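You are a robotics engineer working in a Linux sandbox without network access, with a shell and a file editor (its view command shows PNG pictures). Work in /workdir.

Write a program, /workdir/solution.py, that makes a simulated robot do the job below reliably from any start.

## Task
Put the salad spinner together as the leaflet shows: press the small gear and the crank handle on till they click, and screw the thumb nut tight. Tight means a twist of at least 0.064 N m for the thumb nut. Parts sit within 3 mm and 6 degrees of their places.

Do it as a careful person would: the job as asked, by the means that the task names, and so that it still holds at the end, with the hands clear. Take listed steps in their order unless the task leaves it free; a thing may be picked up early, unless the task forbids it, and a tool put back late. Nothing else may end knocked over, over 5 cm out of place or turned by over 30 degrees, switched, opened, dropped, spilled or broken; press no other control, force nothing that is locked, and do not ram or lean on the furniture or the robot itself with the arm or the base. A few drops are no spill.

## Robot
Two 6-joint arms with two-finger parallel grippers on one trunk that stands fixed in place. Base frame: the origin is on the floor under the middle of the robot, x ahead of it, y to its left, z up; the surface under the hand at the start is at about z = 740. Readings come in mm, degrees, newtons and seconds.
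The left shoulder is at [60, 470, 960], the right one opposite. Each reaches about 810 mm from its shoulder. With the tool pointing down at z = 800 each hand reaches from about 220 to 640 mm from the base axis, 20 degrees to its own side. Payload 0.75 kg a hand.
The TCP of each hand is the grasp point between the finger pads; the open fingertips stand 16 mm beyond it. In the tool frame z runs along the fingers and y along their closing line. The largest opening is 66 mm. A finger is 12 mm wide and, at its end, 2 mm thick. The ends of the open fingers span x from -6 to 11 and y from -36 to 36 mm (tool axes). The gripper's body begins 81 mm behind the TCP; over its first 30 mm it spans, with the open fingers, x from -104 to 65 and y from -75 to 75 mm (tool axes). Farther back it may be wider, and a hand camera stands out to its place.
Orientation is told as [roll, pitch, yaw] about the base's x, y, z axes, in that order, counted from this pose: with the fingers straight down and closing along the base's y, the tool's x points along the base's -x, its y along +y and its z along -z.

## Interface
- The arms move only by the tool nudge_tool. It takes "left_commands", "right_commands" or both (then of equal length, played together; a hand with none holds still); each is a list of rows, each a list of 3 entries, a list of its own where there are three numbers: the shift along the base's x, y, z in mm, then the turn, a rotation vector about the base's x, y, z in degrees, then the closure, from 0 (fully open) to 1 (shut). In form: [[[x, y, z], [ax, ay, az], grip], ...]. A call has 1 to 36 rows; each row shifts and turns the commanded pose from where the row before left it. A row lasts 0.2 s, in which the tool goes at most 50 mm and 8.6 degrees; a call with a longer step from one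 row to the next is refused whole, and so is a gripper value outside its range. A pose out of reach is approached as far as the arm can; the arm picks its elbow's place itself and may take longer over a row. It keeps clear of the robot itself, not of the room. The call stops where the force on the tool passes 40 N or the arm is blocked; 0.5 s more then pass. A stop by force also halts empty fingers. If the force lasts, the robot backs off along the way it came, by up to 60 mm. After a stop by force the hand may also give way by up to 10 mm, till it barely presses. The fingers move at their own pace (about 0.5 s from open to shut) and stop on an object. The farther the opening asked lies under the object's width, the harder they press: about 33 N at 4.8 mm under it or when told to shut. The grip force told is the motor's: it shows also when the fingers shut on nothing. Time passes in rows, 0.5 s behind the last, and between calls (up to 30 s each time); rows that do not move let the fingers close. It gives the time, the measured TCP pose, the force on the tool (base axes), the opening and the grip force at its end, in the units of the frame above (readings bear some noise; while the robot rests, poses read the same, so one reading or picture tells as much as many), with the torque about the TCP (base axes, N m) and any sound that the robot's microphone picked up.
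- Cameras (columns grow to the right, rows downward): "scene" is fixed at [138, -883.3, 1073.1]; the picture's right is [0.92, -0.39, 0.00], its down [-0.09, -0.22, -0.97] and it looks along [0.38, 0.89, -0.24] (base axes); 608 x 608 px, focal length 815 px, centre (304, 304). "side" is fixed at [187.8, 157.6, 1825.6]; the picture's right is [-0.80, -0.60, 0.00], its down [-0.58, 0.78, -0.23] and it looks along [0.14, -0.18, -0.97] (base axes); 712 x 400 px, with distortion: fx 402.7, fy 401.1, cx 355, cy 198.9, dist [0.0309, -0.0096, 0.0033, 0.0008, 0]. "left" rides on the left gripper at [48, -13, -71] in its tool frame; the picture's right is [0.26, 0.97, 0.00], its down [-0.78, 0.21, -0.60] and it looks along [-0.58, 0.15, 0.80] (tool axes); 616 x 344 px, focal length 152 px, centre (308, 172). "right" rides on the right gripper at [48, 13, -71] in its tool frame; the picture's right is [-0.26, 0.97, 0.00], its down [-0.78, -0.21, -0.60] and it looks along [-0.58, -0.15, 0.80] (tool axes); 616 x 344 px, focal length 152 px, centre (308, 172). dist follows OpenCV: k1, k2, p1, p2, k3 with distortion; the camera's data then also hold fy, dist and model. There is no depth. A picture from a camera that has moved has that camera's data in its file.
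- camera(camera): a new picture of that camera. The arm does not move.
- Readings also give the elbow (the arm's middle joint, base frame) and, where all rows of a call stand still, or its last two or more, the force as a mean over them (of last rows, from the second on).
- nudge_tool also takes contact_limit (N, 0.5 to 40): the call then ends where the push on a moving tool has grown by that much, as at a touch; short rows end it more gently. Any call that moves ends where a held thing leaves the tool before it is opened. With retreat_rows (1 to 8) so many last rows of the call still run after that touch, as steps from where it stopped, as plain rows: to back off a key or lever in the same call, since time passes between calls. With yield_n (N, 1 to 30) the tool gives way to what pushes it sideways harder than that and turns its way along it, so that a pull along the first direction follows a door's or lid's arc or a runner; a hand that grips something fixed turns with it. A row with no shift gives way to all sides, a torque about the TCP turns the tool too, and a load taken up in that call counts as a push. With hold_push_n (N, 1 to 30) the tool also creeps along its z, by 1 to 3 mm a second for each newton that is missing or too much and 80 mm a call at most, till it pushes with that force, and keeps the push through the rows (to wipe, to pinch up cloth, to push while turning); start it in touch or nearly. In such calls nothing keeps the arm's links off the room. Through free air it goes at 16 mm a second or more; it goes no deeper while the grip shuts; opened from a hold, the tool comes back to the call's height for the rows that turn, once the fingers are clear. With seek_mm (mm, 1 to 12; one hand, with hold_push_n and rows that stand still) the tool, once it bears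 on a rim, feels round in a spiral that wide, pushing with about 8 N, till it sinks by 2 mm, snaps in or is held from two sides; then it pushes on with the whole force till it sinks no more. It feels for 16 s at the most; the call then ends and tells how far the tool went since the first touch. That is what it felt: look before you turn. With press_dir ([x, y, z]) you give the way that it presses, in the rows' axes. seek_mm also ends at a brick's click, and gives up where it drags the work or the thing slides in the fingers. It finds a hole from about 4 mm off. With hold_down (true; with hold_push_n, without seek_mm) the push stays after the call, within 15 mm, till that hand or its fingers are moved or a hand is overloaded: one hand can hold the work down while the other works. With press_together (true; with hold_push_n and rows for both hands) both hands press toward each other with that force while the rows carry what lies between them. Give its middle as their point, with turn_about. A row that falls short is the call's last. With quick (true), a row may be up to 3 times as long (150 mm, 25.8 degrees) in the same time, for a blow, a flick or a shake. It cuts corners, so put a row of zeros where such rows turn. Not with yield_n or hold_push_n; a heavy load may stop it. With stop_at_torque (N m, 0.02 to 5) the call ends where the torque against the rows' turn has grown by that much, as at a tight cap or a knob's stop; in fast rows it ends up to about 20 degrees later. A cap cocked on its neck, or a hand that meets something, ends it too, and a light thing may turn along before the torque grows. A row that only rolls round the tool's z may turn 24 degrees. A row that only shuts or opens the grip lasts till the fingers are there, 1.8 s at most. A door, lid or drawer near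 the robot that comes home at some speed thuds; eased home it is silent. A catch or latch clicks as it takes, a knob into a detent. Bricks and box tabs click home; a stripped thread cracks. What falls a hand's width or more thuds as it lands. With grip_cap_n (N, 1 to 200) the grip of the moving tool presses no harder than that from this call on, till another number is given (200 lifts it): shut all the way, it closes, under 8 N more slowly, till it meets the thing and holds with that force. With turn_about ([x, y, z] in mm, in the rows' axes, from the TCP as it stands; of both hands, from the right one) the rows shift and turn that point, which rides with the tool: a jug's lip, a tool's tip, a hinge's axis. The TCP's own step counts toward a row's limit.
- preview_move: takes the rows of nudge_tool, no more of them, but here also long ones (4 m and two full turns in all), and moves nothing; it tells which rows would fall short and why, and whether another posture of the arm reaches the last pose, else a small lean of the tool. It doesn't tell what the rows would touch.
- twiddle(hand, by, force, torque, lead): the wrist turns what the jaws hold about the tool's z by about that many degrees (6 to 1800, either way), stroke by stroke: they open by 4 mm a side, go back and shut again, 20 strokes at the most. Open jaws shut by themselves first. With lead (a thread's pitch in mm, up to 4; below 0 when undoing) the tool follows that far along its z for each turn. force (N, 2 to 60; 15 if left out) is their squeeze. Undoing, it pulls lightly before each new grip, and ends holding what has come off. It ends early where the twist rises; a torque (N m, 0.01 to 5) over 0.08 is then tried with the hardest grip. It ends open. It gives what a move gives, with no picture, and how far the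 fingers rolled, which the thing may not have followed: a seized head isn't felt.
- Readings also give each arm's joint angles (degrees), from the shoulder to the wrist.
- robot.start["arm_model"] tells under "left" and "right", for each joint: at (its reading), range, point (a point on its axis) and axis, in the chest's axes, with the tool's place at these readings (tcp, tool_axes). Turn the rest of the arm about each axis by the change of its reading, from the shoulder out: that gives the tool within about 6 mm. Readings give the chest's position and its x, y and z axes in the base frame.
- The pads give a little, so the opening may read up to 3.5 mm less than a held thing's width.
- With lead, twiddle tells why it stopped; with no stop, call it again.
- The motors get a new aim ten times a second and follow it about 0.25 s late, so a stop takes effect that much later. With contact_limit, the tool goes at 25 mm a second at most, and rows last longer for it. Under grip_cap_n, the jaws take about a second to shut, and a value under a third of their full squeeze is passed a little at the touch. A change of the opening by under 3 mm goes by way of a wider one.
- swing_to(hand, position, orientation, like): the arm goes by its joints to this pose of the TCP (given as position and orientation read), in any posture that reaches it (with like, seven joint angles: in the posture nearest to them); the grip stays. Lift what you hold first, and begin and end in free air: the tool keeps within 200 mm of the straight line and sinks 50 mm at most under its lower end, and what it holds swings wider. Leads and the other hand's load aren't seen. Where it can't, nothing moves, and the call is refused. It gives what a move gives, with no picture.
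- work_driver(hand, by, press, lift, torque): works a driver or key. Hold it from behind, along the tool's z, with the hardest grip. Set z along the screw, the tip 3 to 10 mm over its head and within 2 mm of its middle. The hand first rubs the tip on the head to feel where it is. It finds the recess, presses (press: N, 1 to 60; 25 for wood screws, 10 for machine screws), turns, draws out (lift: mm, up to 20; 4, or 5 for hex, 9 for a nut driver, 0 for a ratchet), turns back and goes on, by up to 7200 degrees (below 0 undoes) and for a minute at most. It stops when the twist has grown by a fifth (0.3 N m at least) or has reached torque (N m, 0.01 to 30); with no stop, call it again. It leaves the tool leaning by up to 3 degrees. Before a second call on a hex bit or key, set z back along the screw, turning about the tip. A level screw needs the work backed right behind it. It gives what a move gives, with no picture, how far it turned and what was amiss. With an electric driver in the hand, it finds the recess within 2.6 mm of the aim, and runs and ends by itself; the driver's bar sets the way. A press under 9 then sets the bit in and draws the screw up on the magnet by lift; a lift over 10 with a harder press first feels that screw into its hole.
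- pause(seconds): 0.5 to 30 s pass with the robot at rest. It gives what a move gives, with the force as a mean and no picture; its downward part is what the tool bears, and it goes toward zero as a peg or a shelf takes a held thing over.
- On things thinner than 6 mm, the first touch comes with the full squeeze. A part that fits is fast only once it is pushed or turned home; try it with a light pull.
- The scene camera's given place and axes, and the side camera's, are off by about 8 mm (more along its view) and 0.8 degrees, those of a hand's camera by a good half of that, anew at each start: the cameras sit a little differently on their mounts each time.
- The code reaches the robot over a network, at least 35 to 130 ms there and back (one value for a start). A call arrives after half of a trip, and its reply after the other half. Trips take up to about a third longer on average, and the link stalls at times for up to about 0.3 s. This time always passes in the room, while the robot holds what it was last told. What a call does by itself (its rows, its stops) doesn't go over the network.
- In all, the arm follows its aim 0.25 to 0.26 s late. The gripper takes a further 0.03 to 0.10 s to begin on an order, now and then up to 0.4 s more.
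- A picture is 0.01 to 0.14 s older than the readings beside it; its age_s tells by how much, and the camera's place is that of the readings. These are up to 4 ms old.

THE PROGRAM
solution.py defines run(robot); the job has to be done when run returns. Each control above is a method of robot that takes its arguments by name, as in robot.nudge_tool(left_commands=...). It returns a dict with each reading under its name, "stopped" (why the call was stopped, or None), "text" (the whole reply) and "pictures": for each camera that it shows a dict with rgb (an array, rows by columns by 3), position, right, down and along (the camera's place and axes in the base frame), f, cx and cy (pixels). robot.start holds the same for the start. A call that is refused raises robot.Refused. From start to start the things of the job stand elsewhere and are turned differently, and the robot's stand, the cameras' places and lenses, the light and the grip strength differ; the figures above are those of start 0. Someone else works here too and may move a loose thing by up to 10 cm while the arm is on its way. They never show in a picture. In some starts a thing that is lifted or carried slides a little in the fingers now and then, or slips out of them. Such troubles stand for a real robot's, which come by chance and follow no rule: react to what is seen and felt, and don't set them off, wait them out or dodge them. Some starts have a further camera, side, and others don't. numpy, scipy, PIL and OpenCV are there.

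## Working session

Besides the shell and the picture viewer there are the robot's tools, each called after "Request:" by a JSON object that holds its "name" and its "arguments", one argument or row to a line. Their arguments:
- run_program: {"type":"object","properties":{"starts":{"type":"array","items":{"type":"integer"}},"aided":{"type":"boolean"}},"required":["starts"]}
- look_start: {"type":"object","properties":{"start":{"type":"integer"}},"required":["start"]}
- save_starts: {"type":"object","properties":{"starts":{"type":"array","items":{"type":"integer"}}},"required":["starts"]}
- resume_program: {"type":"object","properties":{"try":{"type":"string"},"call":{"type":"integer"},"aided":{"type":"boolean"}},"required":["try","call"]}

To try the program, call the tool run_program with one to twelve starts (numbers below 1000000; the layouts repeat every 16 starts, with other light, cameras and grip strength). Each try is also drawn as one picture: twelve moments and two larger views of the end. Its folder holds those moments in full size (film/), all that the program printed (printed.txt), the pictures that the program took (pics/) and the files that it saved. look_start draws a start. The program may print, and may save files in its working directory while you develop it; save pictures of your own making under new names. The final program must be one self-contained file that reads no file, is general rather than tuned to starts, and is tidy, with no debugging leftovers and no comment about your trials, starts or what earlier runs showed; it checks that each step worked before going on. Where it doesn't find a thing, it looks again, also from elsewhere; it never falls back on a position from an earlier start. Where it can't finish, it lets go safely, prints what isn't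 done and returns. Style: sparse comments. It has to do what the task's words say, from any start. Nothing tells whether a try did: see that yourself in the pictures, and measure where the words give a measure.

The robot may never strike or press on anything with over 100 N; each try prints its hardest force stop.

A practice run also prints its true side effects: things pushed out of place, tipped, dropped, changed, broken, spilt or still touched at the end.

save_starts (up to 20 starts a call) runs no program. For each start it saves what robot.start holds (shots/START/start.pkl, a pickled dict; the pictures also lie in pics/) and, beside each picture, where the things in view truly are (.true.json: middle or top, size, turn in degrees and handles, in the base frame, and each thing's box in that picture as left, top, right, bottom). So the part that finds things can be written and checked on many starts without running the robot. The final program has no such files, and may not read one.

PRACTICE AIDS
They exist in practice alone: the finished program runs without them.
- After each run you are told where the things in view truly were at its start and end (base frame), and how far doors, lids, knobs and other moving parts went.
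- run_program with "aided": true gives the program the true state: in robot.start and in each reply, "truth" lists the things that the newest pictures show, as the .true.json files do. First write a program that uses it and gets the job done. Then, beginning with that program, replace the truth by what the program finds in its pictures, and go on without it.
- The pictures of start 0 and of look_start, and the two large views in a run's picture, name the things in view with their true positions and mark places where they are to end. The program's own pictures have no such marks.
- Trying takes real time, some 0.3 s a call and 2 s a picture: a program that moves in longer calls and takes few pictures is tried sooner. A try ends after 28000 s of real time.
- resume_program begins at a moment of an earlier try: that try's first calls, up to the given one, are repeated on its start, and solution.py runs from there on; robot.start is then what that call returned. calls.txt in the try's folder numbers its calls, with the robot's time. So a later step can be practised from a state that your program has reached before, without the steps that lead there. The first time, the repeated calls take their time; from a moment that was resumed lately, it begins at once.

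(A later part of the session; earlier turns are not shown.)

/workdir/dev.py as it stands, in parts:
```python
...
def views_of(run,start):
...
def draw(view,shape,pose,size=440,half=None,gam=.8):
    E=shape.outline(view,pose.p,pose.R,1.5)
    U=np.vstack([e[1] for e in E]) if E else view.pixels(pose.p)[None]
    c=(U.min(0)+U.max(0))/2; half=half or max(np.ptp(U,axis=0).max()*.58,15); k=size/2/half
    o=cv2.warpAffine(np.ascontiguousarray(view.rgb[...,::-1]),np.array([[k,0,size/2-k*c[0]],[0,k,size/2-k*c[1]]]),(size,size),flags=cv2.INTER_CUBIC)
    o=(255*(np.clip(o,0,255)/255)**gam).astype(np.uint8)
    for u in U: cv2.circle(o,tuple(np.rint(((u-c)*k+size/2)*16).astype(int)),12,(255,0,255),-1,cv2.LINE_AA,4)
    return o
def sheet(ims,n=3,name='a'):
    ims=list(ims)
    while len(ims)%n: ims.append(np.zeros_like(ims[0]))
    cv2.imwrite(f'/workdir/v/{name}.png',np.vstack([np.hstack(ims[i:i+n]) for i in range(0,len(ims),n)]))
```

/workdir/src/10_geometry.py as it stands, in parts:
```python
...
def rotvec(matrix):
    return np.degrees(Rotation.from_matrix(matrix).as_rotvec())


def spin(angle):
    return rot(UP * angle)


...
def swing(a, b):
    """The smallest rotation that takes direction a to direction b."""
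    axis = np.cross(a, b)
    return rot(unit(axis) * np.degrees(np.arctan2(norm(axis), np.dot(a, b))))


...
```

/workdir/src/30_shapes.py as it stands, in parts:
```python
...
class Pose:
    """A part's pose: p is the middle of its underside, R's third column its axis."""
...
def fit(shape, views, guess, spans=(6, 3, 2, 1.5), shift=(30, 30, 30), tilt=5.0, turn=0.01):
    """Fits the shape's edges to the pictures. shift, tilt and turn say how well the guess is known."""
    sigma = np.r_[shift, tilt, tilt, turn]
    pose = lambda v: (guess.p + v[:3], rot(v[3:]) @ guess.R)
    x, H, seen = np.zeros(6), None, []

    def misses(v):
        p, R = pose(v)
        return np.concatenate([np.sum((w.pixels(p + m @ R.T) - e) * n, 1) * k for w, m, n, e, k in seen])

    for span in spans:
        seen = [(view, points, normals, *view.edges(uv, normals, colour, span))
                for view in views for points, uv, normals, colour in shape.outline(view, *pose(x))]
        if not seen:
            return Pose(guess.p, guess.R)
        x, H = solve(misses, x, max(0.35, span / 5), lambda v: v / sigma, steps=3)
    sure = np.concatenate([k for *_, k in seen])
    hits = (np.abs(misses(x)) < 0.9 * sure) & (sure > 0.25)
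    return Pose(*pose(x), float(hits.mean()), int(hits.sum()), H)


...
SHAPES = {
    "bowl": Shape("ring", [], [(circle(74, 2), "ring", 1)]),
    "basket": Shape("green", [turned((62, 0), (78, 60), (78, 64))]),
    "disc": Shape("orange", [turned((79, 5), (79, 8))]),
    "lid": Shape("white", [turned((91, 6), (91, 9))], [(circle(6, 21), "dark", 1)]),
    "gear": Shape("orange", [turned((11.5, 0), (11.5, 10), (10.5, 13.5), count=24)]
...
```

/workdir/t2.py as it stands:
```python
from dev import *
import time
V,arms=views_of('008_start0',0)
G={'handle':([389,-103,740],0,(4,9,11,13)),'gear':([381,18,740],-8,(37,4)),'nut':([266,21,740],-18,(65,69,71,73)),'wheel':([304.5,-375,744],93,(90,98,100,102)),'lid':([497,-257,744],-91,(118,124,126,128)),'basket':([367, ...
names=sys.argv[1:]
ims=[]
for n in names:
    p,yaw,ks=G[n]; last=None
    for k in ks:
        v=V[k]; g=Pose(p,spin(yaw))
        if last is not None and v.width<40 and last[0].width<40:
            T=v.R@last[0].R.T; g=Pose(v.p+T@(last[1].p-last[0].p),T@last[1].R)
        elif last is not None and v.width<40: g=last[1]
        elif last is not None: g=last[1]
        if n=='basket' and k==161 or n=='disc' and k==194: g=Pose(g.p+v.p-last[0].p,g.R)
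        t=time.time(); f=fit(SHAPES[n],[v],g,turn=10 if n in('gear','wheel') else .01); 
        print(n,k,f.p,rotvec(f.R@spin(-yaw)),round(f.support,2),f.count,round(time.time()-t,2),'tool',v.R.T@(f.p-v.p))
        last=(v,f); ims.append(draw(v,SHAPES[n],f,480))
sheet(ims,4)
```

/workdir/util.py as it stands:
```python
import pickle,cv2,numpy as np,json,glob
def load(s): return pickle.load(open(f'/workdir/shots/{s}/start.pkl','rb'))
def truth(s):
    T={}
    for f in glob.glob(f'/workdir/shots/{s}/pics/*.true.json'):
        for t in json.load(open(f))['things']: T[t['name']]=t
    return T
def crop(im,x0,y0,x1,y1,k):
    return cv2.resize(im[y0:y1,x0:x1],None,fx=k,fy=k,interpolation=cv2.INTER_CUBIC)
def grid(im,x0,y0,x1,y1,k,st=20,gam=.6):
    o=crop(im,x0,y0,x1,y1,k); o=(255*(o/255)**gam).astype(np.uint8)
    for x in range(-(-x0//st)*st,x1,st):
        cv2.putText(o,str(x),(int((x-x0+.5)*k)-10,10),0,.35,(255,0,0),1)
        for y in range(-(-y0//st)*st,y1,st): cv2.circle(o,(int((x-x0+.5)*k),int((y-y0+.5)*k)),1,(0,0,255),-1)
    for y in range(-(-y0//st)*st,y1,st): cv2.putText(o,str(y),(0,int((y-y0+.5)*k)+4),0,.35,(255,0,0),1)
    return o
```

View /workdir/v/a.png

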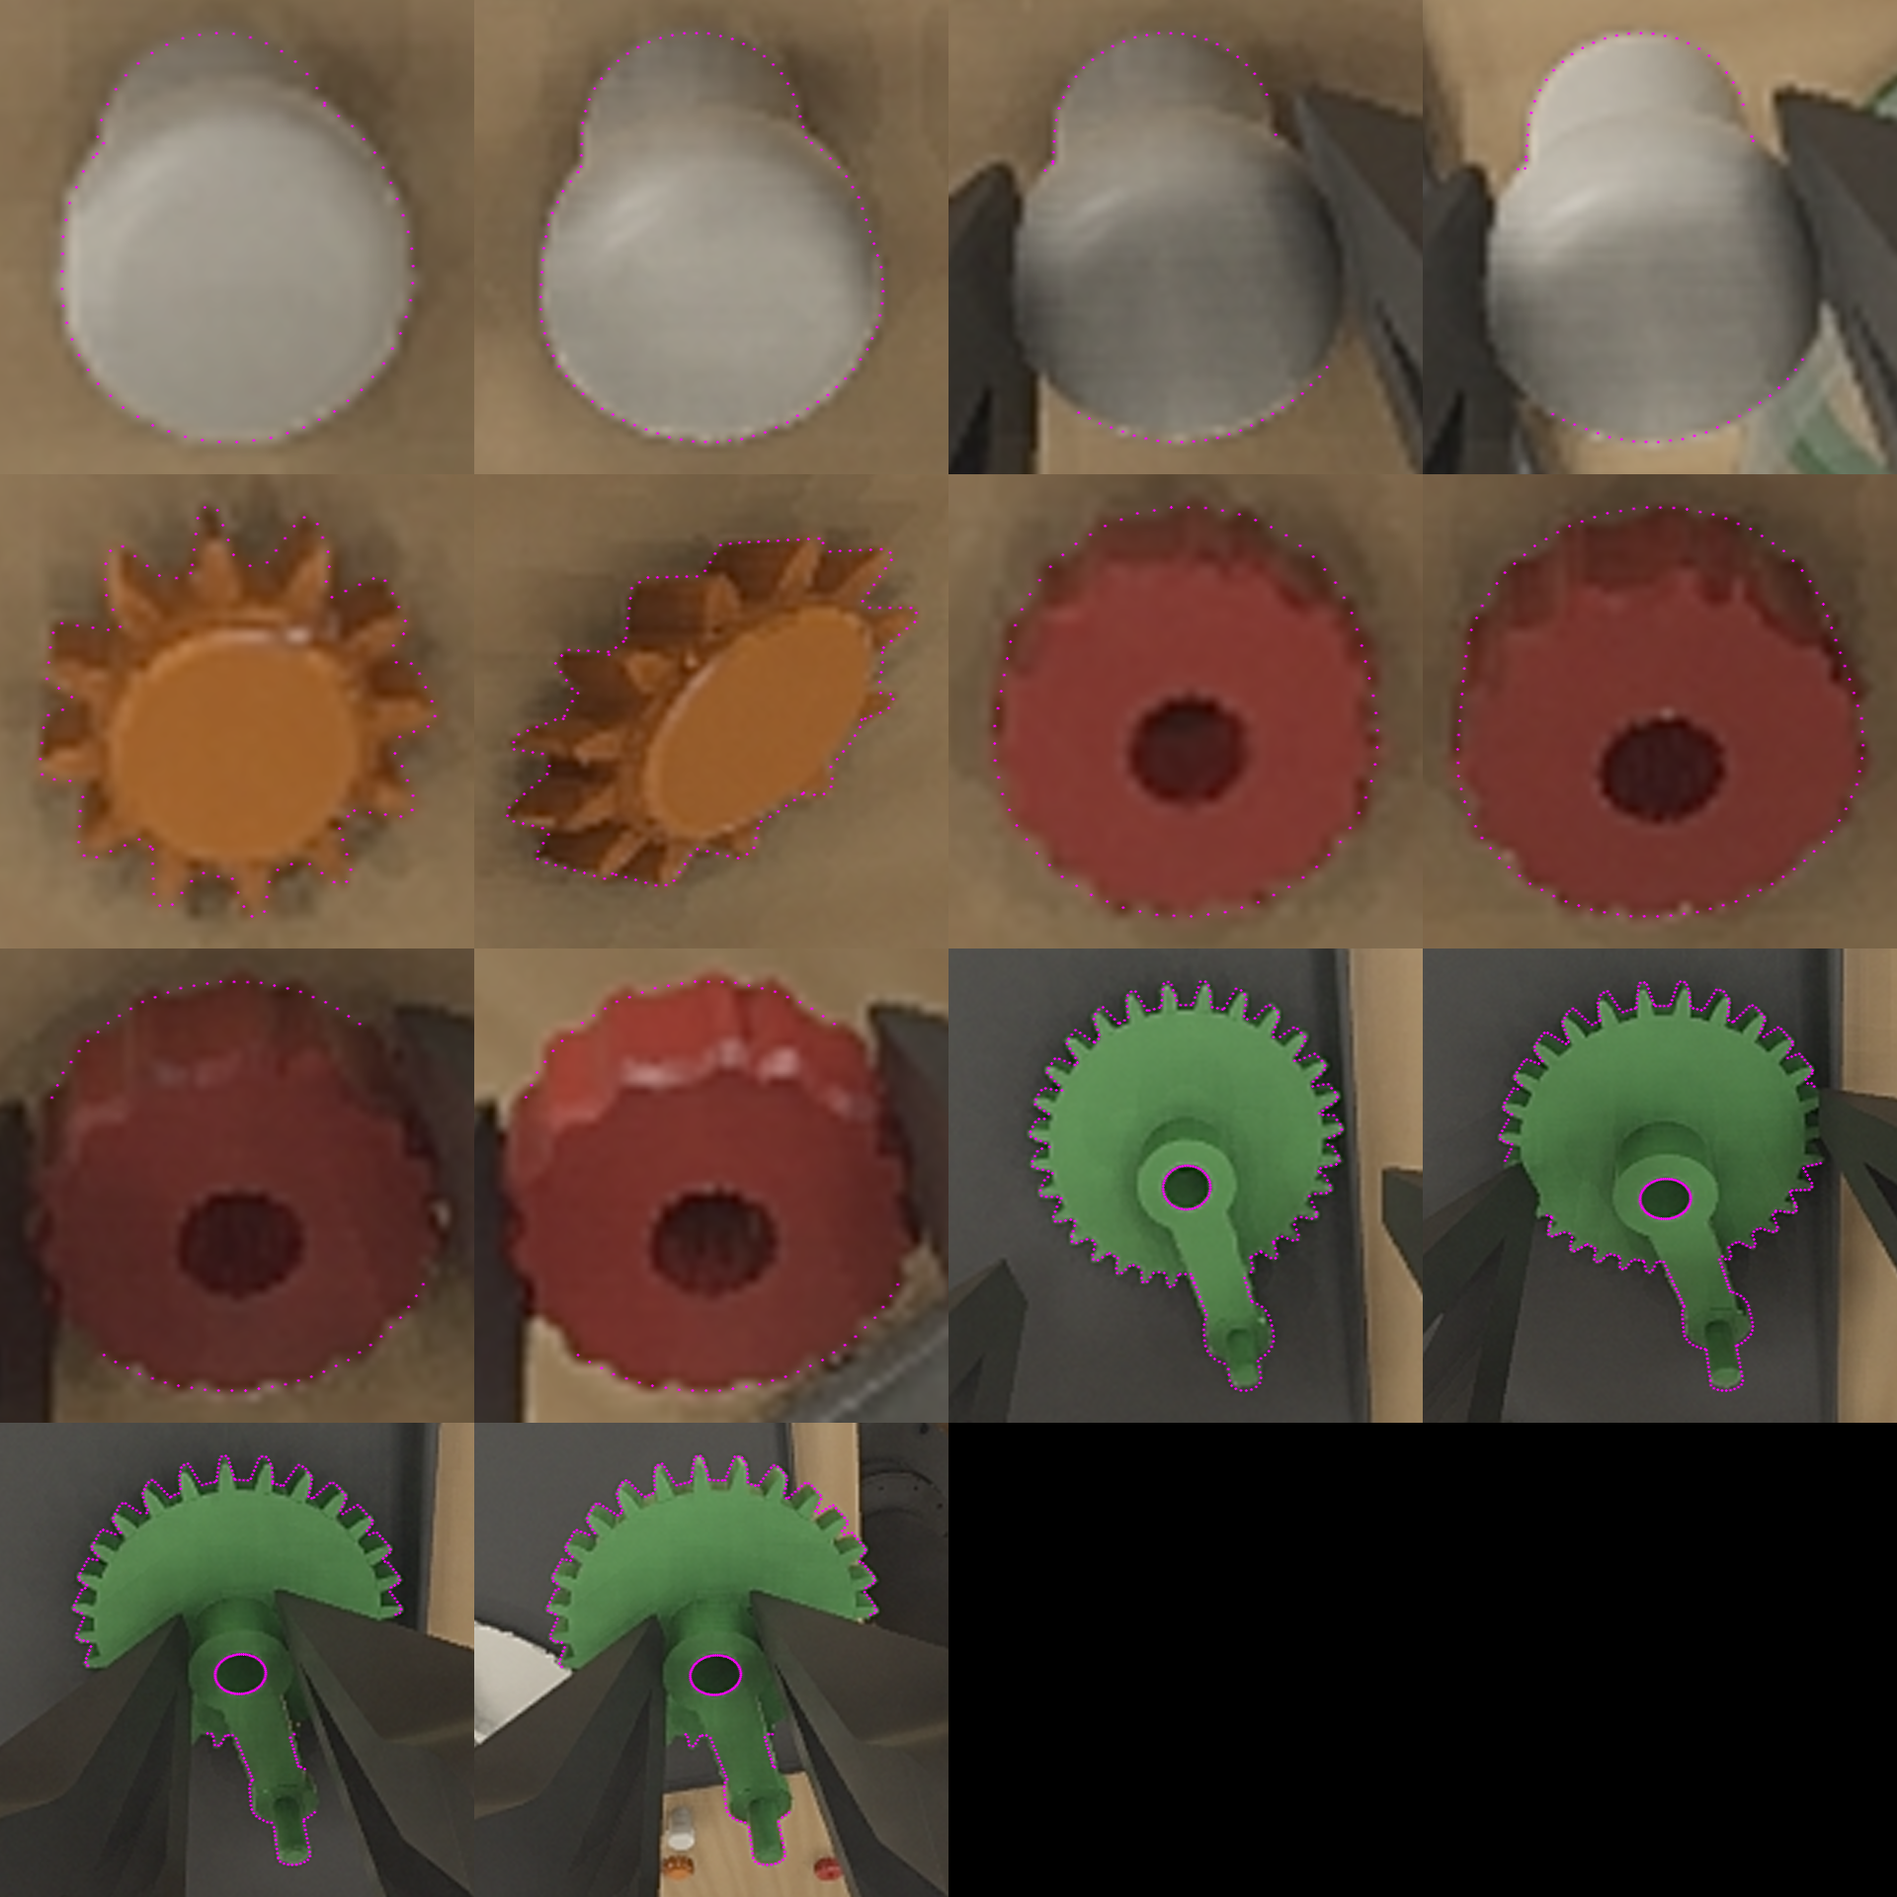

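```bash
cd /workdir && python3 t2.py lid basket disc
```

```text
lid 118 [ 495.72 -258.48  743.09] [-0.79 -0.74 -0.  ] 0.9 183 0.08 tool [-3.73  1.93 66.68]
lid 124 [ 495.08 -257.34  743.13] [-0.69 -0.75 -0.  ] 0.82 145 0.07 tool [-4.77  1.97 25.53]
lid 126 [ 496.34 -257.51  743.28] [-0.75 -0.76 -0.  ] 0.82 135 0.07 tool [-5.51 -0.06 25.34]
lid 128 [ 498.02 -256.94  868.81] [-0.68 -0.77  0.09] 0.8 132 0.07 tool [-5.49 -0.04 25.41]
basket 149 [368.11 333.19 743.61] [-2.46 -3.87 -0.  ] 0.68 93 0.04 tool [-1.45 -1.6  75.01]
basket 157 [365.78 334.32 744.57] [-1.52 -2.81 -0.01] 0.73 60 0.04 tool [ 0.04 -1.13 34.05]
basket 161 [367.68 334.96 873.01] [-1.52 -2.81 -0.01] 0.0 0 0.04 tool [ 0.07 -1.02 34.2 ]
disc 186 [520.75 226.87 747.55] [-1.87 -1.64  0.  ] 1.0 193 0.05 tool [-0.84 -5.73 67.32]
disc 190 [519.44 228.11 747.06] [-1.78 -1.65 -0.  ] 1.0 141 0.05 tool [ 1.1  -3.59 27.86]
disc 194 [521.64 232.42 874.22] [-1.66 -0.41  0.02] 0.99 114 0.04 tool [ 0.26 -0.02 26.86]
```

View /workdir/v/a.png

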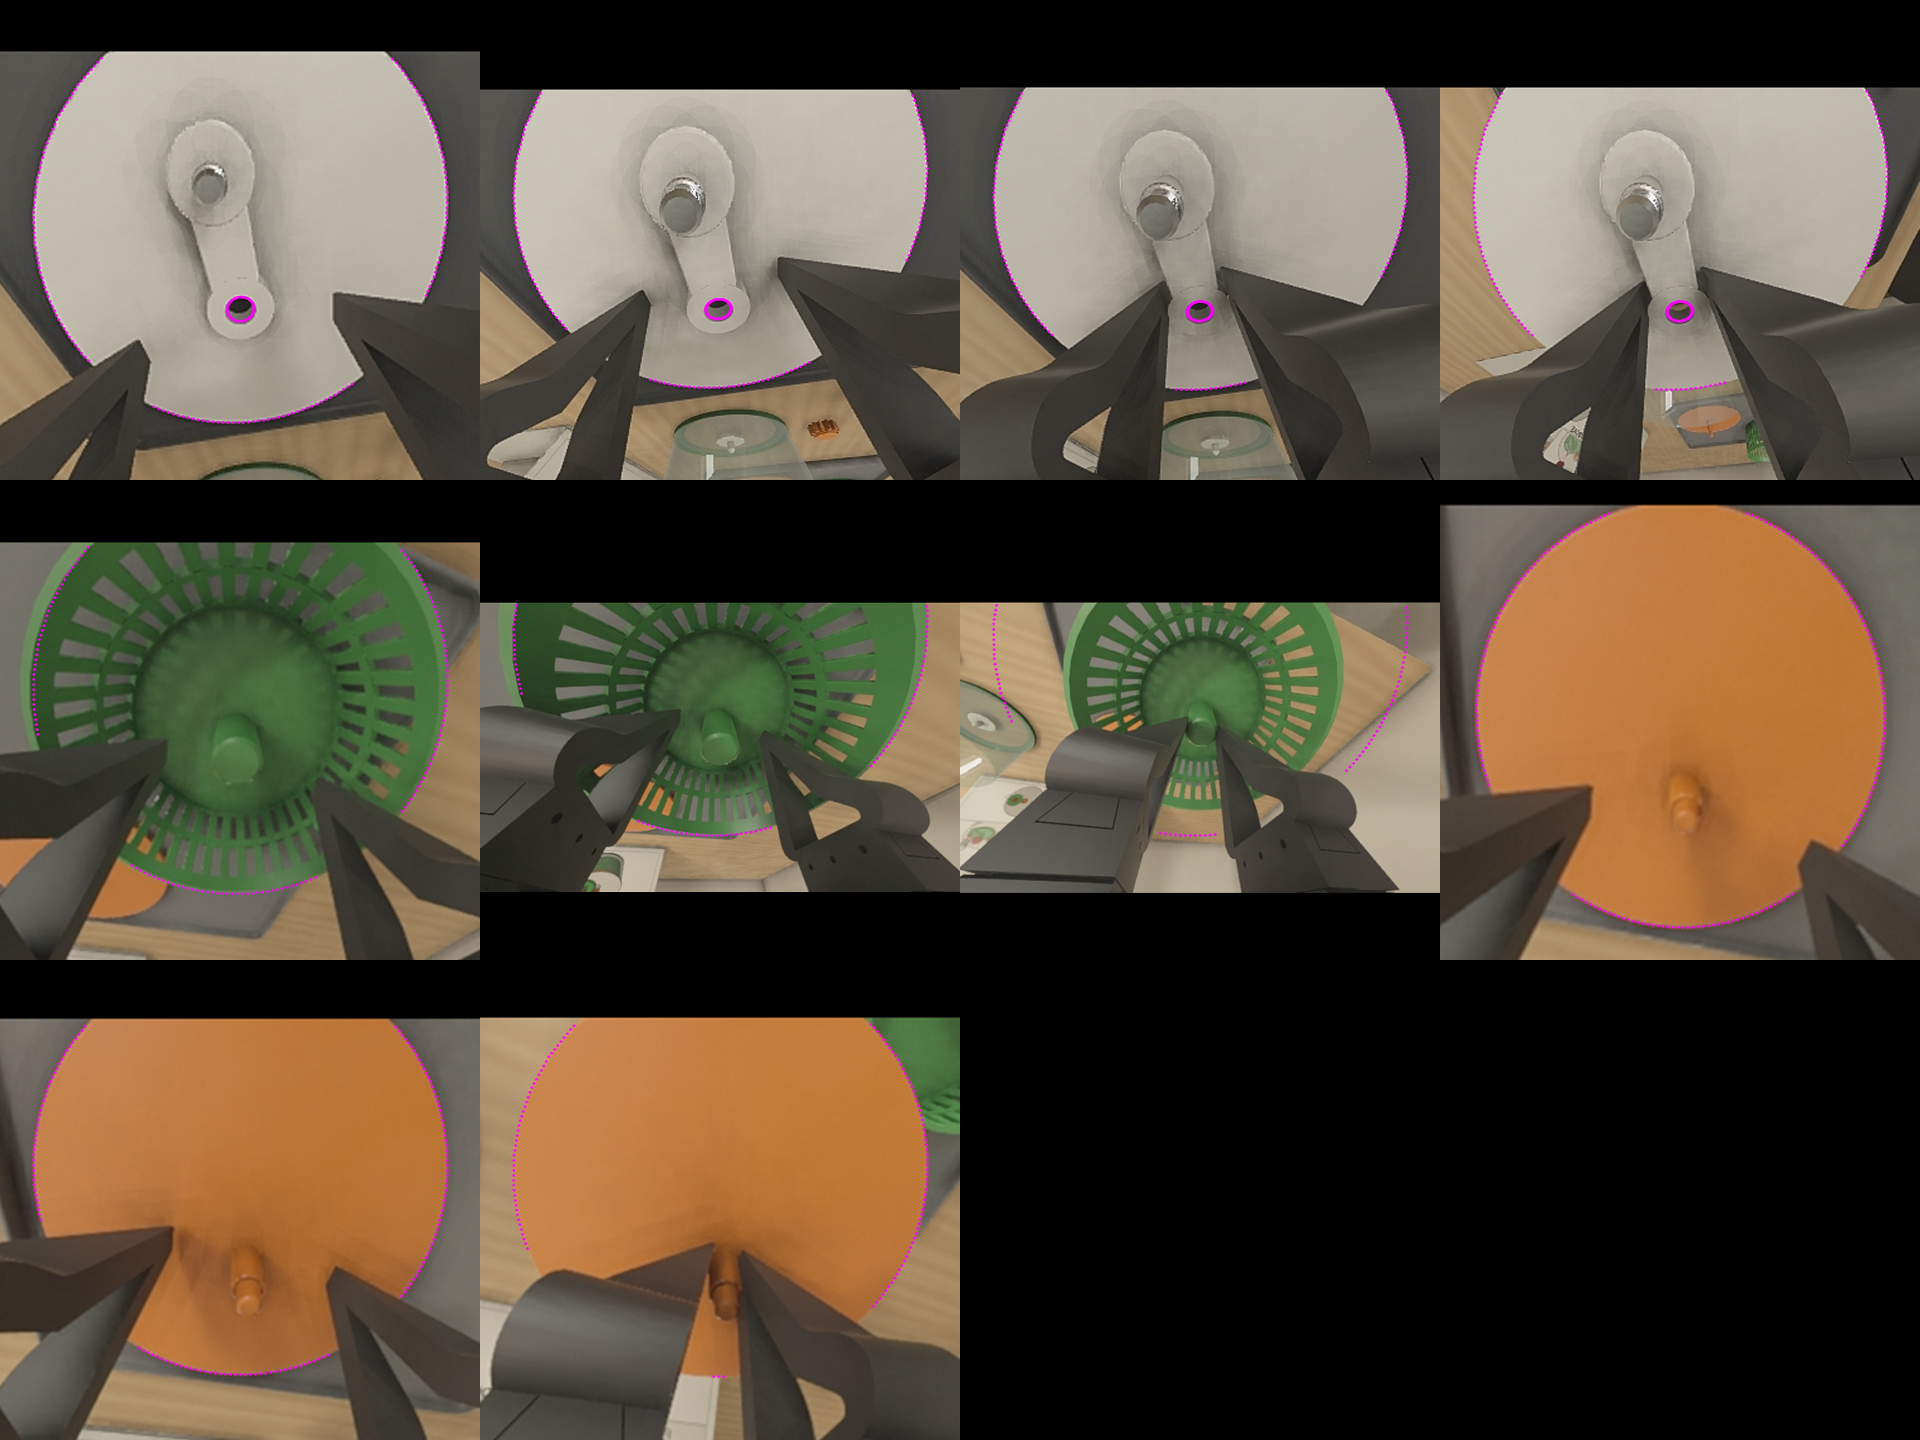

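```bash
cd /workdir && cat > t3.py <<'E'
from dev import *
V,arms=views_of('008_start0',0)
ims=[cv2.resize(np.ascontiguousarray(V[k].rgb[...,::-1]).astype(np.uint8),None,fx=1.5,fy=1.5,interpolation=cv2.INTER_CUBIC) for k in (149,157,159,161)]
sheet(ims,2)
L=pickle.load(open(f'/workdir/runs/008_start0/log.pkl','rb'))
for i in range(156,170):
    n,k,r=L[i]; print(i,n,r.get('left_position'),r.get('left_gripper_width'),r.get('left_grasp_force'),r.get('left_ft_force'),r['stopped'], [ (t['name'],t['centre'],t['tilt']) for t in r.get('truth',[]) if 'basket' in t['name']], r['text'][-200:] if 'sound' in r['text'] or 'heard' in r['text'] else '')
E
python3 t3.py; cat runs/008_start0/printed.txt | tail -30
```

```text
156 nudge_tool [366.7, 335.4, 777.9] 65.9 0.1 [-4.1, 1.6, 0.9] None [('spinner basket', [367.0, 336.0, 776.0], 0)] 
157 camera None None None None None [('spinner basket', [367.0, 336.0, 776.0], 0)] 
158 nudge_tool [367.0, 335.0, 778.0] 23.6 33.2 [-1.1, 0.6, 2.5] None [('spinner basket', [367.0, 338.0, 776.0], 0)] 
159 camera None None None None None [('spinner basket', [367.0, 338.0, 776.0], 0)] 
160 nudge_tool [368.6, 336.0, 906.7] 23.5 32.9 [0.5, -0.4, -5.6] None [('spinner basket', [369.0, 340.0, 882.0], 3)] 
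161 camera None None None None None [('spinner basket', [369.0, 340.0, 882.0], 3)] 
162 nudge_tool [330.1, 39.9, 954.5] 23.5 33.3 [-4.8, 7.5, -2.5] None [('spinner basket', [334.0, 47.0, 929.0], 4)] 
163 nudge_tool [333.8, 41.4, 958.5] 23.5 32.8 [5.9, -8.4, -0.4] None [('spinner basket', [336.0, 42.0, 932.0], 10)] 
164 camera None None None None None [('spinner basket', [335.0, 42.0, 932.0], 10)] 
165 nudge_tool [329.4, 39.6, 962.9] 23.5 33.4 [-0.2, -0.7, 1.4] None [('spinner basket', [322.0, 18.0, 951.0], 60)] 
166 camera None None None None None [('spinner basket', [322.0, 17.0, 951.0], 60)] 
167 nudge_tool [328.8, 39.4, 958.5] 23.5 33.4 [-3.9, 6.3, -1.5] None [('spinner basket', [332.0, 47.0, 933.0], 3)] 
168 nudge_tool [365.6, 337.4, 915.4] 23.5 33.8 [6.7, -3.1, -2.0] None [('spinner basket', [366.0, 341.0, 890.0], 2)] 
169 nudge_tool [368.6, 332.7, 799.3] 23.6 33.4 [-6.0, 3.7, 32.6] None [('spinner basket', [368.0, 335.0, 776.0], 0)] 
1
3
handle 11.9 [389.3, -103.2, 770.3] [0.0, 0.4, 0.1] F [3.0, 4.2, 0.0] w 21.9 33.0 None []
handle 21.9 [290.1, -560.5, 1000.0] [-58.0, 19.8, -10.3] F [0.5, -0.2, 1.5] w 21.9 33.6 None []
5
5
gear 54.6 [401.9, 8.2, 768.8] [-0.3, -1.9, 58.3] F [4.7, 7.3, 17.6] w 0.2 25.1 None []
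gear 65.2 [290.0, -559.9, 999.7] [-11.5, 59.5, 54.1] F [0.0, -0.7, 0.6] w 0.2 26.1 None []
1
2
nut 88.0 [266.7, 21.9, 759.7] [0.2, -0.1, 60.1] F [1.8, 4.3, -1.0] w 25.6 32.5 None []
nut 98.7 [290.9, -558.8, 1000.5] [-11.6, 59.1, 54.4] F [0.3, -0.5, 1.5] w 25.6 33.5 None []
3
5
wheel 127.8 [302.4, -376.1, 770.3] [0.5, 0.1, 89.8] F [0.5, 0.2, 4.9] w 20.4 33.1 None []
wheel 135.7 [291.9, -560.9, 1002.8] [33.6, 52.9, 108.2] F [-0.5, -0.9, 1.5] w 20.3 33.1 None []
1
4
lid 157.7 [496.1, -262.4, 769.1] [0.2, 0.2, 89.7] F [5.3, 3.3, 0.5] w 27.1 32.7 None []
lid 166.2 [318.0, -509.0, 999.4] [34.3, 52.8, 107.9] F [-5.2, -2.3, -1.9] w 25.8 32.4 None []
4
5
basket 197.3 [367.0, 335.0, 778.0] [0.2, 0.2, -0.2] F [-1.1, 0.6, 2.5] w 23.6 33.2 None []
basket 205.9 [329.4, 39.6, 962.9] [-60.1, 9.7, -5.2] F [-0.2, -0.7, 1.4] w 23.5 33.4 None []
5
2
disc 235.7 [520.7, 232.1, 773.0] [0.1, -0.3, -0.5] F [5.2, -2.5, 3.1] w 10.5 33.1 None []
disc 244.1 [329.2, 38.8, 962.0] [-59.8, 10.0, -5.2] F [1.1, -0.6, 2.3] w 10.8 33.2 None []
```

View /workdir/v/a.png

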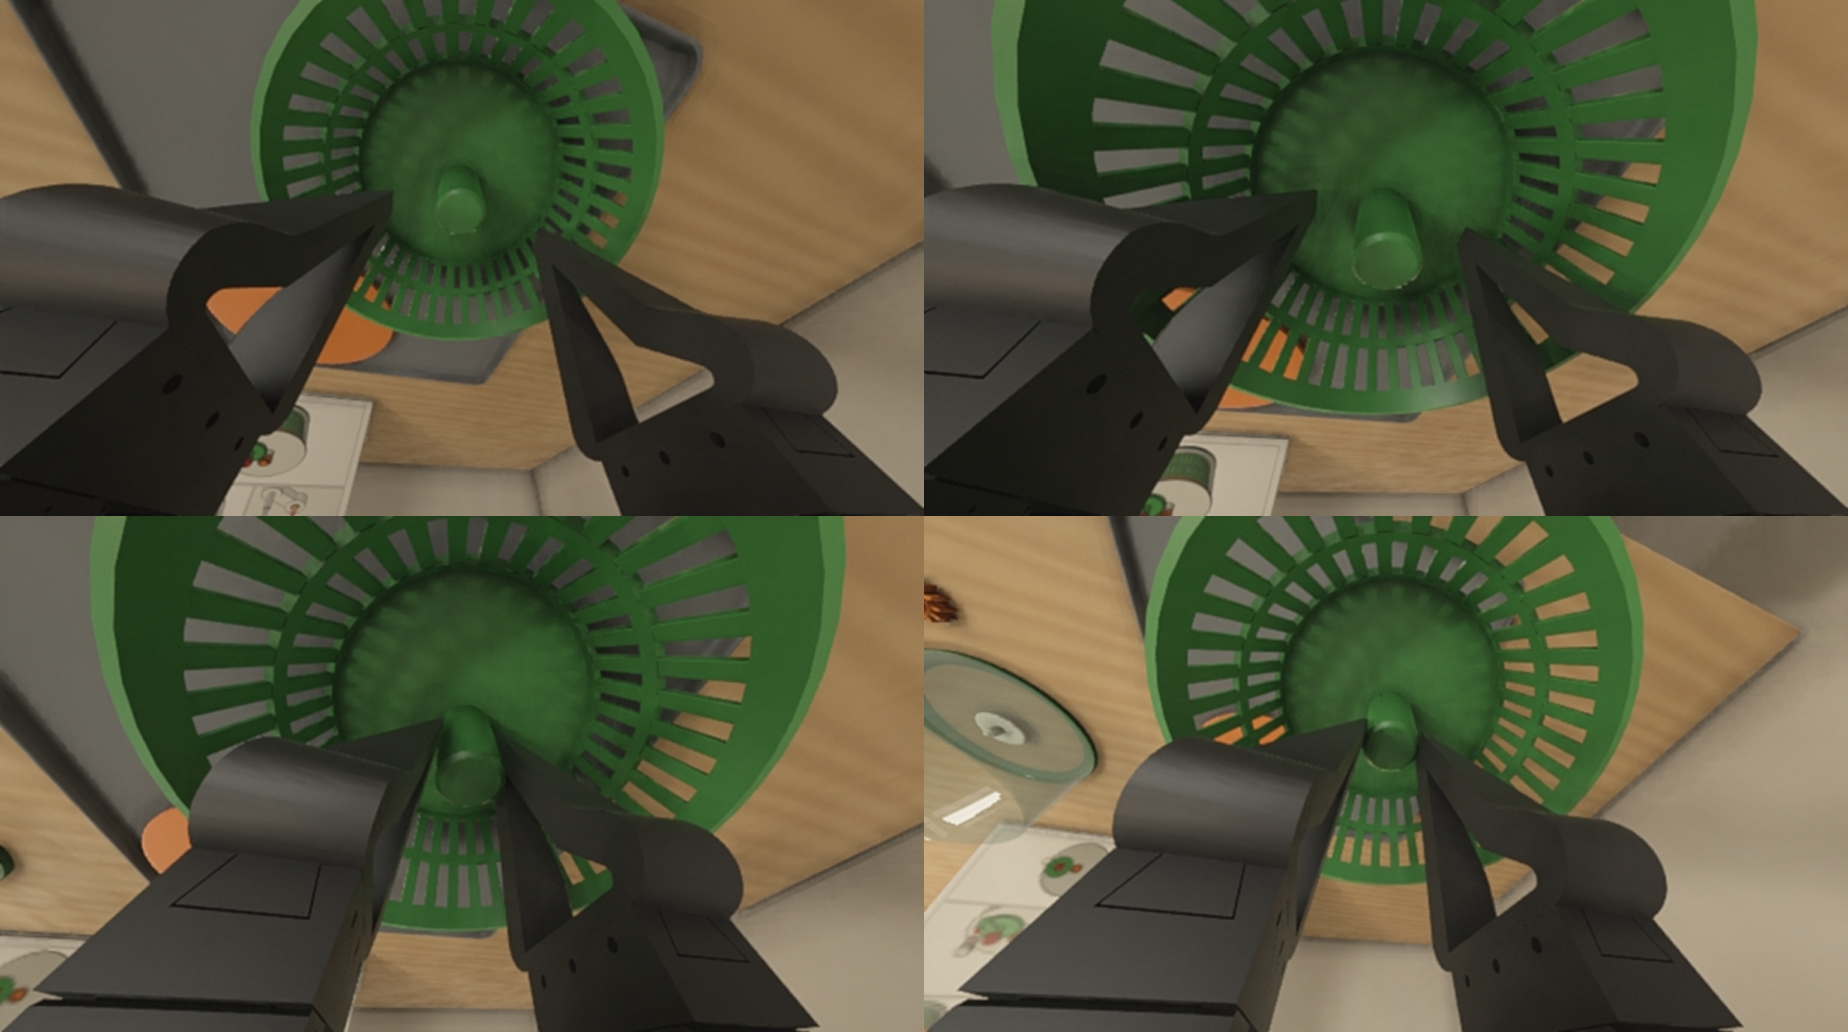

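```bash
cd /workdir
cat > t4.py <<'E'
from dev import *
out={}
for s in (2,12,13,15):
    V,arms=views_of(f'009_start{s}',s)
    L=pickle.load(open(f'/workdir/runs/009_start{s}/log.pkl','rb'))
    ims=[]
    for k,v in V.items():
        if isinstance(k,str) or k>41: continue
        T={t['name'].split()[1]:t for t in L[k][2]['truth']}
        i=[j for j in V if not isinstance(j,str)].index(k)
        n='lid' if i<5 else 'bowl' if i<8 else 'disc' if i<13 else 'basket' if i<15 else 'bowl'
        if n not in T: print(s,k,n,'not seen'); continue
        t=T[n]; p=np.r_[t['centre'][:2],t['foot_top_z'][0]]
        f=fit(SHAPES[n],[v],Pose(p,spin(t['yaw'])),spans=(20,12,6,3,2,1.5))
        print(s,k,v.arm.side,n,'tcp',v.p,'err',f.p-p,'tilt',rotvec(swing(UP,f.R[:,2]))[:2],round(f.support,2),f.count)
        ims.append(draw(v,SHAPES[n],f,320)); out[s,k]=(v.arm.side,n,v.p,v.R,p,f.p,f.R,f.support,f.count)
    sheet(ims,6,f'c{s}')
pickle.dump(out,open('cal.pkl','wb'))
E
python3 t4.py
```

```text
2 3 right lid tcp [ 488.12 -163.05  889.06] err [-1.68 -2.38  0.47] tilt [-0.49  0.3 ] 1.0 195
2 5 right lid tcp [ 552.08 -160.29  847.25] err [-0.96 -2.73 -0.28] tilt [-0.42  0.1 ] 0.95 189
2 7 right lid tcp [ 521.49 -159.75  855.19] err [-1.15 -2.39  0.12] tilt [-0.22  0.33] 1.0 262
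2 9 right lid tcp [ 525.4  -158.6   878.76] err [-1.67 -2.61  0.31] tilt [-0.61  0.53] 1.0 258
2 11 right lid tcp [ 419.51 -163.27  867.12] err [-1.54 -1.75 -0.17] tilt [-0.54  0.29] 0.98 144
2 13 right bowl tcp [381.31   1.29 927.66] err [-4.77 -3.68  3.95] tilt [-0.46 -0.56] 0.96 116
2 15 right bowl tcp [555.36  79.93 892.76] err [ 0.31 -4.41  1.21] tilt [-0.83 -0.03] 1.0 131
2 17 right bowl tcp [519.77  85.63 864.79] err [ 1.18 -3.57  1.31] tilt [-0.97  0.33] 0.89 214
2 21 left disc tcp [517.95 321.39 892.99] err [-6.99 -6.49  0.85] tilt [-1.43  1.84] 1.0 153
2 23 left disc tcp [578.37 322.17 845.94] err [-5.   -0.61  2.27] tilt [-1.49  1.67] 1.0 181
2 25 left disc tcp [552.56 319.75 860.85] err [-6.17 -3.14  1.36] tilt [-1.38  2.04] 1.0 227
2 27 left disc tcp [546.95 322.26 865.28] err [-4.95 -4.07  2.06] tilt [-1.9   1.68] 1.0 198
2 29 left disc tcp [451.87 321.06 881.57] err [-6.73 -8.96 -1.21] tilt [-0.88  2.49] 1.0 120
2 31 left basket tcp [363.78 418.62 904.2 ] err [-6.69 -7.35  0.15] tilt [-0.75  2.55] 0.96 160
2 33 left basket tcp [420.15 420.63 849.21] err [-8.38 -1.53  3.38] tilt [-1.57  1.62] 1.0 65
2 35 left bowl tcp [383.52   0.49 919.41] err [-3.42 -9.29 -1.33] tilt [0.32 1.45] 0.93 151
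2 37 left bowl tcp [552.99  89.43 901.11] err [-2.76  6.44  2.75] tilt [0.59 0.99] 0.95 168
2 39 left bowl tcp [519.07  80.12 869.55] err [-2.49  2.91  2.34] tilt [0.23 1.76] 0.99 245
12 3 right lid tcp [ 508.2  -279.31  889.  ] err [ 3.52 -2.53  2.73] tilt [-2.1  -1.86] 0.99 183
12 5 right lid tcp [ 573.23 -280.76  848.63] err [ 2.2  -3.33  0.6 ] tilt [-2.23 -2.4 ] 0.95 191
12 7 right lid tcp [ 543.25 -278.18  856.38] err [ 2.47 -2.56  1.25] tilt [-1.97 -2.  ] 0.95 244
12 9 right lid tcp [ 543.34 -278.62  870.76] err [ 2.67 -3.05  1.7 ] tilt [-2.45 -1.99] 0.98 241
12 11 right lid tcp [ 442.09 -279.48  875.48] err [2.98 2.26 4.2 ] tilt [-1.9  -1.71] 0.98 145
12 13 right bowl tcp [379.49   3.11 923.8 ] err [10.6   1.22  7.82] tilt [-0.63 -4.25] 0.92 168
12 15 right bowl tcp [581.05 -28.07 895.76] err [ 4.04 -3.06  0.23] tilt [-1.91 -1.97] 1.0 123
12 17 right bowl tcp [543.86 -21.57 864.45] err [ 2.37 -0.77  1.63] tilt [-2.74 -2.35] 0.95 230
12 21 left disc tcp [511.55 226.05 890.01] err [-1.82 -2.74  2.66] tilt [-0.81  0.26] 1.0 133
12 23 left disc tcp [574.88 223.04 849.74] err [ 1.61 -5.15  2.25] tilt [-0.71  0.05] 1.0 231
12 25 left disc tcp [544.89 219.9  858.43] err [-1.4  -2.3   2.11] tilt [-0.74  0.36] 1.0 169
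12 27 left disc tcp [549.19 223.71 874.63] err [-0.57 -1.95  2.45] tilt [-0.69  0.21] 1.0 216
12 29 left disc tcp [442.96 222.25 872.64] err [-1.84 -2.29  1.28] tilt [-0.48  0.5 ] 0.87 111
12 31 left basket tcp [351.78 307.9  906.65] err [-4.66 -2.53  1.27] tilt [-0.59  2.17] 0.97 136
12 33 left basket tcp [407.92 315.52 846.54] err [-0.85 -1.89  0.69] tilt [-1.06  0.27] 0.99 213
12 35 left bowl tcp [383.61  -6.12 924.27] err [ 0.93 -3.67 -1.66] tilt [-0.49  1.28] 0.94 128
12 37 left bowl tcp [576.66 -17.49 895.67] err [1.7  1.39 3.51] tilt [-0.1  -0.47] 0.99 144
12 39 left bowl tcp [542.63 -29.5  866.17] err [0.93 2.23 2.75] tilt [-0.15 -0.75] 0.83 215
13 3 right lid tcp [ 436.91 -113.88  888.66] err [-6.85  6.44  0.85] tilt [2.47 1.48] 1.0 181
13 5 right lid tcp [ 502.64 -110.9   848.34] err [-4.91  4.68  1.74] tilt [2.42 0.86] 0.95 198
13 7 right lid tcp [ 470.3  -107.86  857.24] err [-5.01  5.03  1.48] tilt [2.65 1.14] 0.99 229
13 9 right lid tcp [ 471.42 -109.59  869.68] err [-5.93  6.5   0.74] tilt [2.36 1.39] 1.0 248
13 11 right lid tcp [ 371.01 -110.13  873.52] err [-6.75  4.26 -0.99] tilt [2.45 1.54] 0.99 127
13 13 right bowl tcp [379.49   1.26 926.33] err [-6.56 10.34  3.59] tilt [2.42 0.48] 0.91 134
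13 15 right bowl tcp [512.66 107.94 894.33] err [-2.71  2.1   7.23] tilt [1.8  0.98] 0.99 158
13 17 right bowl tcp [481.42 111.55 864.11] err [-1.59 -0.16  6.23] tilt [2.11 0.49] 0.8 190
13 21 left disc tcp [446.58 361.66 894.73] err [-3.07  1.03  2.29] tilt [-0.57  0.99] 1.0 140
13 23 left disc tcp [509.93 361.11 848.14] err [-2.05  0.45  2.49] tilt [-0.55  0.75] 1.0 206
13 25 left disc tcp [482.03 358.2  861.23] err [-2.51  0.9   2.04] tilt [-0.22  0.92] 1.0 201
13 27 left disc tcp [477.52 362.78 862.74] err [-2.24  0.52  2.55] tilt [-0.97  0.98] 1.0 187
13 29 left disc tcp [383.31 358.55 884.3 ] err [-2.56  3.48  1.23] tilt [-0.4  1.4] 1.0 118
13 31 left basket tcp [295.25 460.97 903.04] err [-4.88 -0.57  0.59] tilt [-0.58  2.88] 0.97 142
13 33 left basket tcp [351.36 462.42 846.61] err [-2.89 -0.7   0.95] tilt [-0.75  2.41] 0.94 145
13 35 left bowl tcp [383.26   2.19 921.7 ] err [ 0.79 11.81 -5.19] tilt [-0.09 -0.89] 0.97 136
13 37 left bowl tcp [515.24 114.15 900.98] err [-3.6   3.49  3.57] tilt [-0.03  1.37] 1.0 260
13 39 left bowl tcp [481.68 105.39 869.22] err [-2.79  4.78  3.  ] tilt [0.09 0.94] 1.0 244
15 3 right lid tcp [ 427.75 -218.96  892.68] err [ -7.52 -10.15  -3.31] tilt [-1.36  3.12] 1.0 179
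15 5 right lid tcp [ 487.98 -212.78  847.8 ] err [-5.62 -8.48 -0.91] tilt [-1.31  2.77] 0.93 209
15 7 right lid tcp [ 463.82 -213.86  859.56] err [-5.62 -8.77 -2.2 ] tilt [-1.18  2.79] 0.96 252
15 9 right lid tcp [ 459.19 -213.46  863.67] err [-6.56 -9.09 -2.39] tilt [-1.53  3.17] 0.95 240
15 11 right lid tcp [ 362.95 -213.71  879.62] err [ -6.12 -11.53  -6.76] tilt [-1.7   3.18] 0.99 145
15 13 right bowl tcp [379.53   0.19 922.47] err [ -5.77 -17.81  -6.35] tilt [-2.61  1.06] 0.95 157
15 15 right bowl tcp [514.78  52.86 902.23] err [ -0.78 -16.35  -6.31] tilt [-2.73  2.1 ] 0.98 147
15 17 right bowl tcp [477.13  56.89 866.83] err [  0.78 -16.28  -6.53] tilt [-3.01  1.43] 0.91 215
15 21 left disc tcp [456.49 263.37 890.56] err [-8.59  2.53 -0.36] tilt [-1.14  3.13] 1.0 138
15 23 left disc tcp [515.79 266.12 848.64] err [-5.65  2.07  2.41] tilt [-1.3   2.81] 1.0 222
15 25 left disc tcp [488.77 262.66 863.14] err [-7.08  2.14  0.74] tilt [-1.19  2.92] 1.0 186
15 27 left disc tcp [481.17 267.63 859.34] err [-6.21  2.58  1.21] tilt [-1.3   2.96] 1.0 169
15 29 left disc tcp [390.5  261.64 880.92] err [-8.    8.09 -4.79] tilt [-0.69  3.12] 1.0 103
15 31 left basket tcp [317.82 383.93 905.77] err [-11.28  -1.22  -0.95] tilt [-1.64  4.12] 0.96 135
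15 33 left basket tcp [369.79 385.09 845.  ] err [-5.96 -0.11  0.92] tilt [-1.52  2.62] 0.94 202
15 35 left bowl tcp [382.13  -1.26 922.82] err [-5.2  12.54 -9.65] tilt [0.02 2.53] 0.97 158
15 37 left bowl tcp [516.86  55.03 902.1 ] err [-7.41  6.51  1.  ] tilt [-0.66  3.2 ] 1.0 223
15 39 left bowl tcp [480.13  51.07 872.39] err [-6.12  8.32 -0.31] tilt [-0.07  2.91] 0.95 242
```

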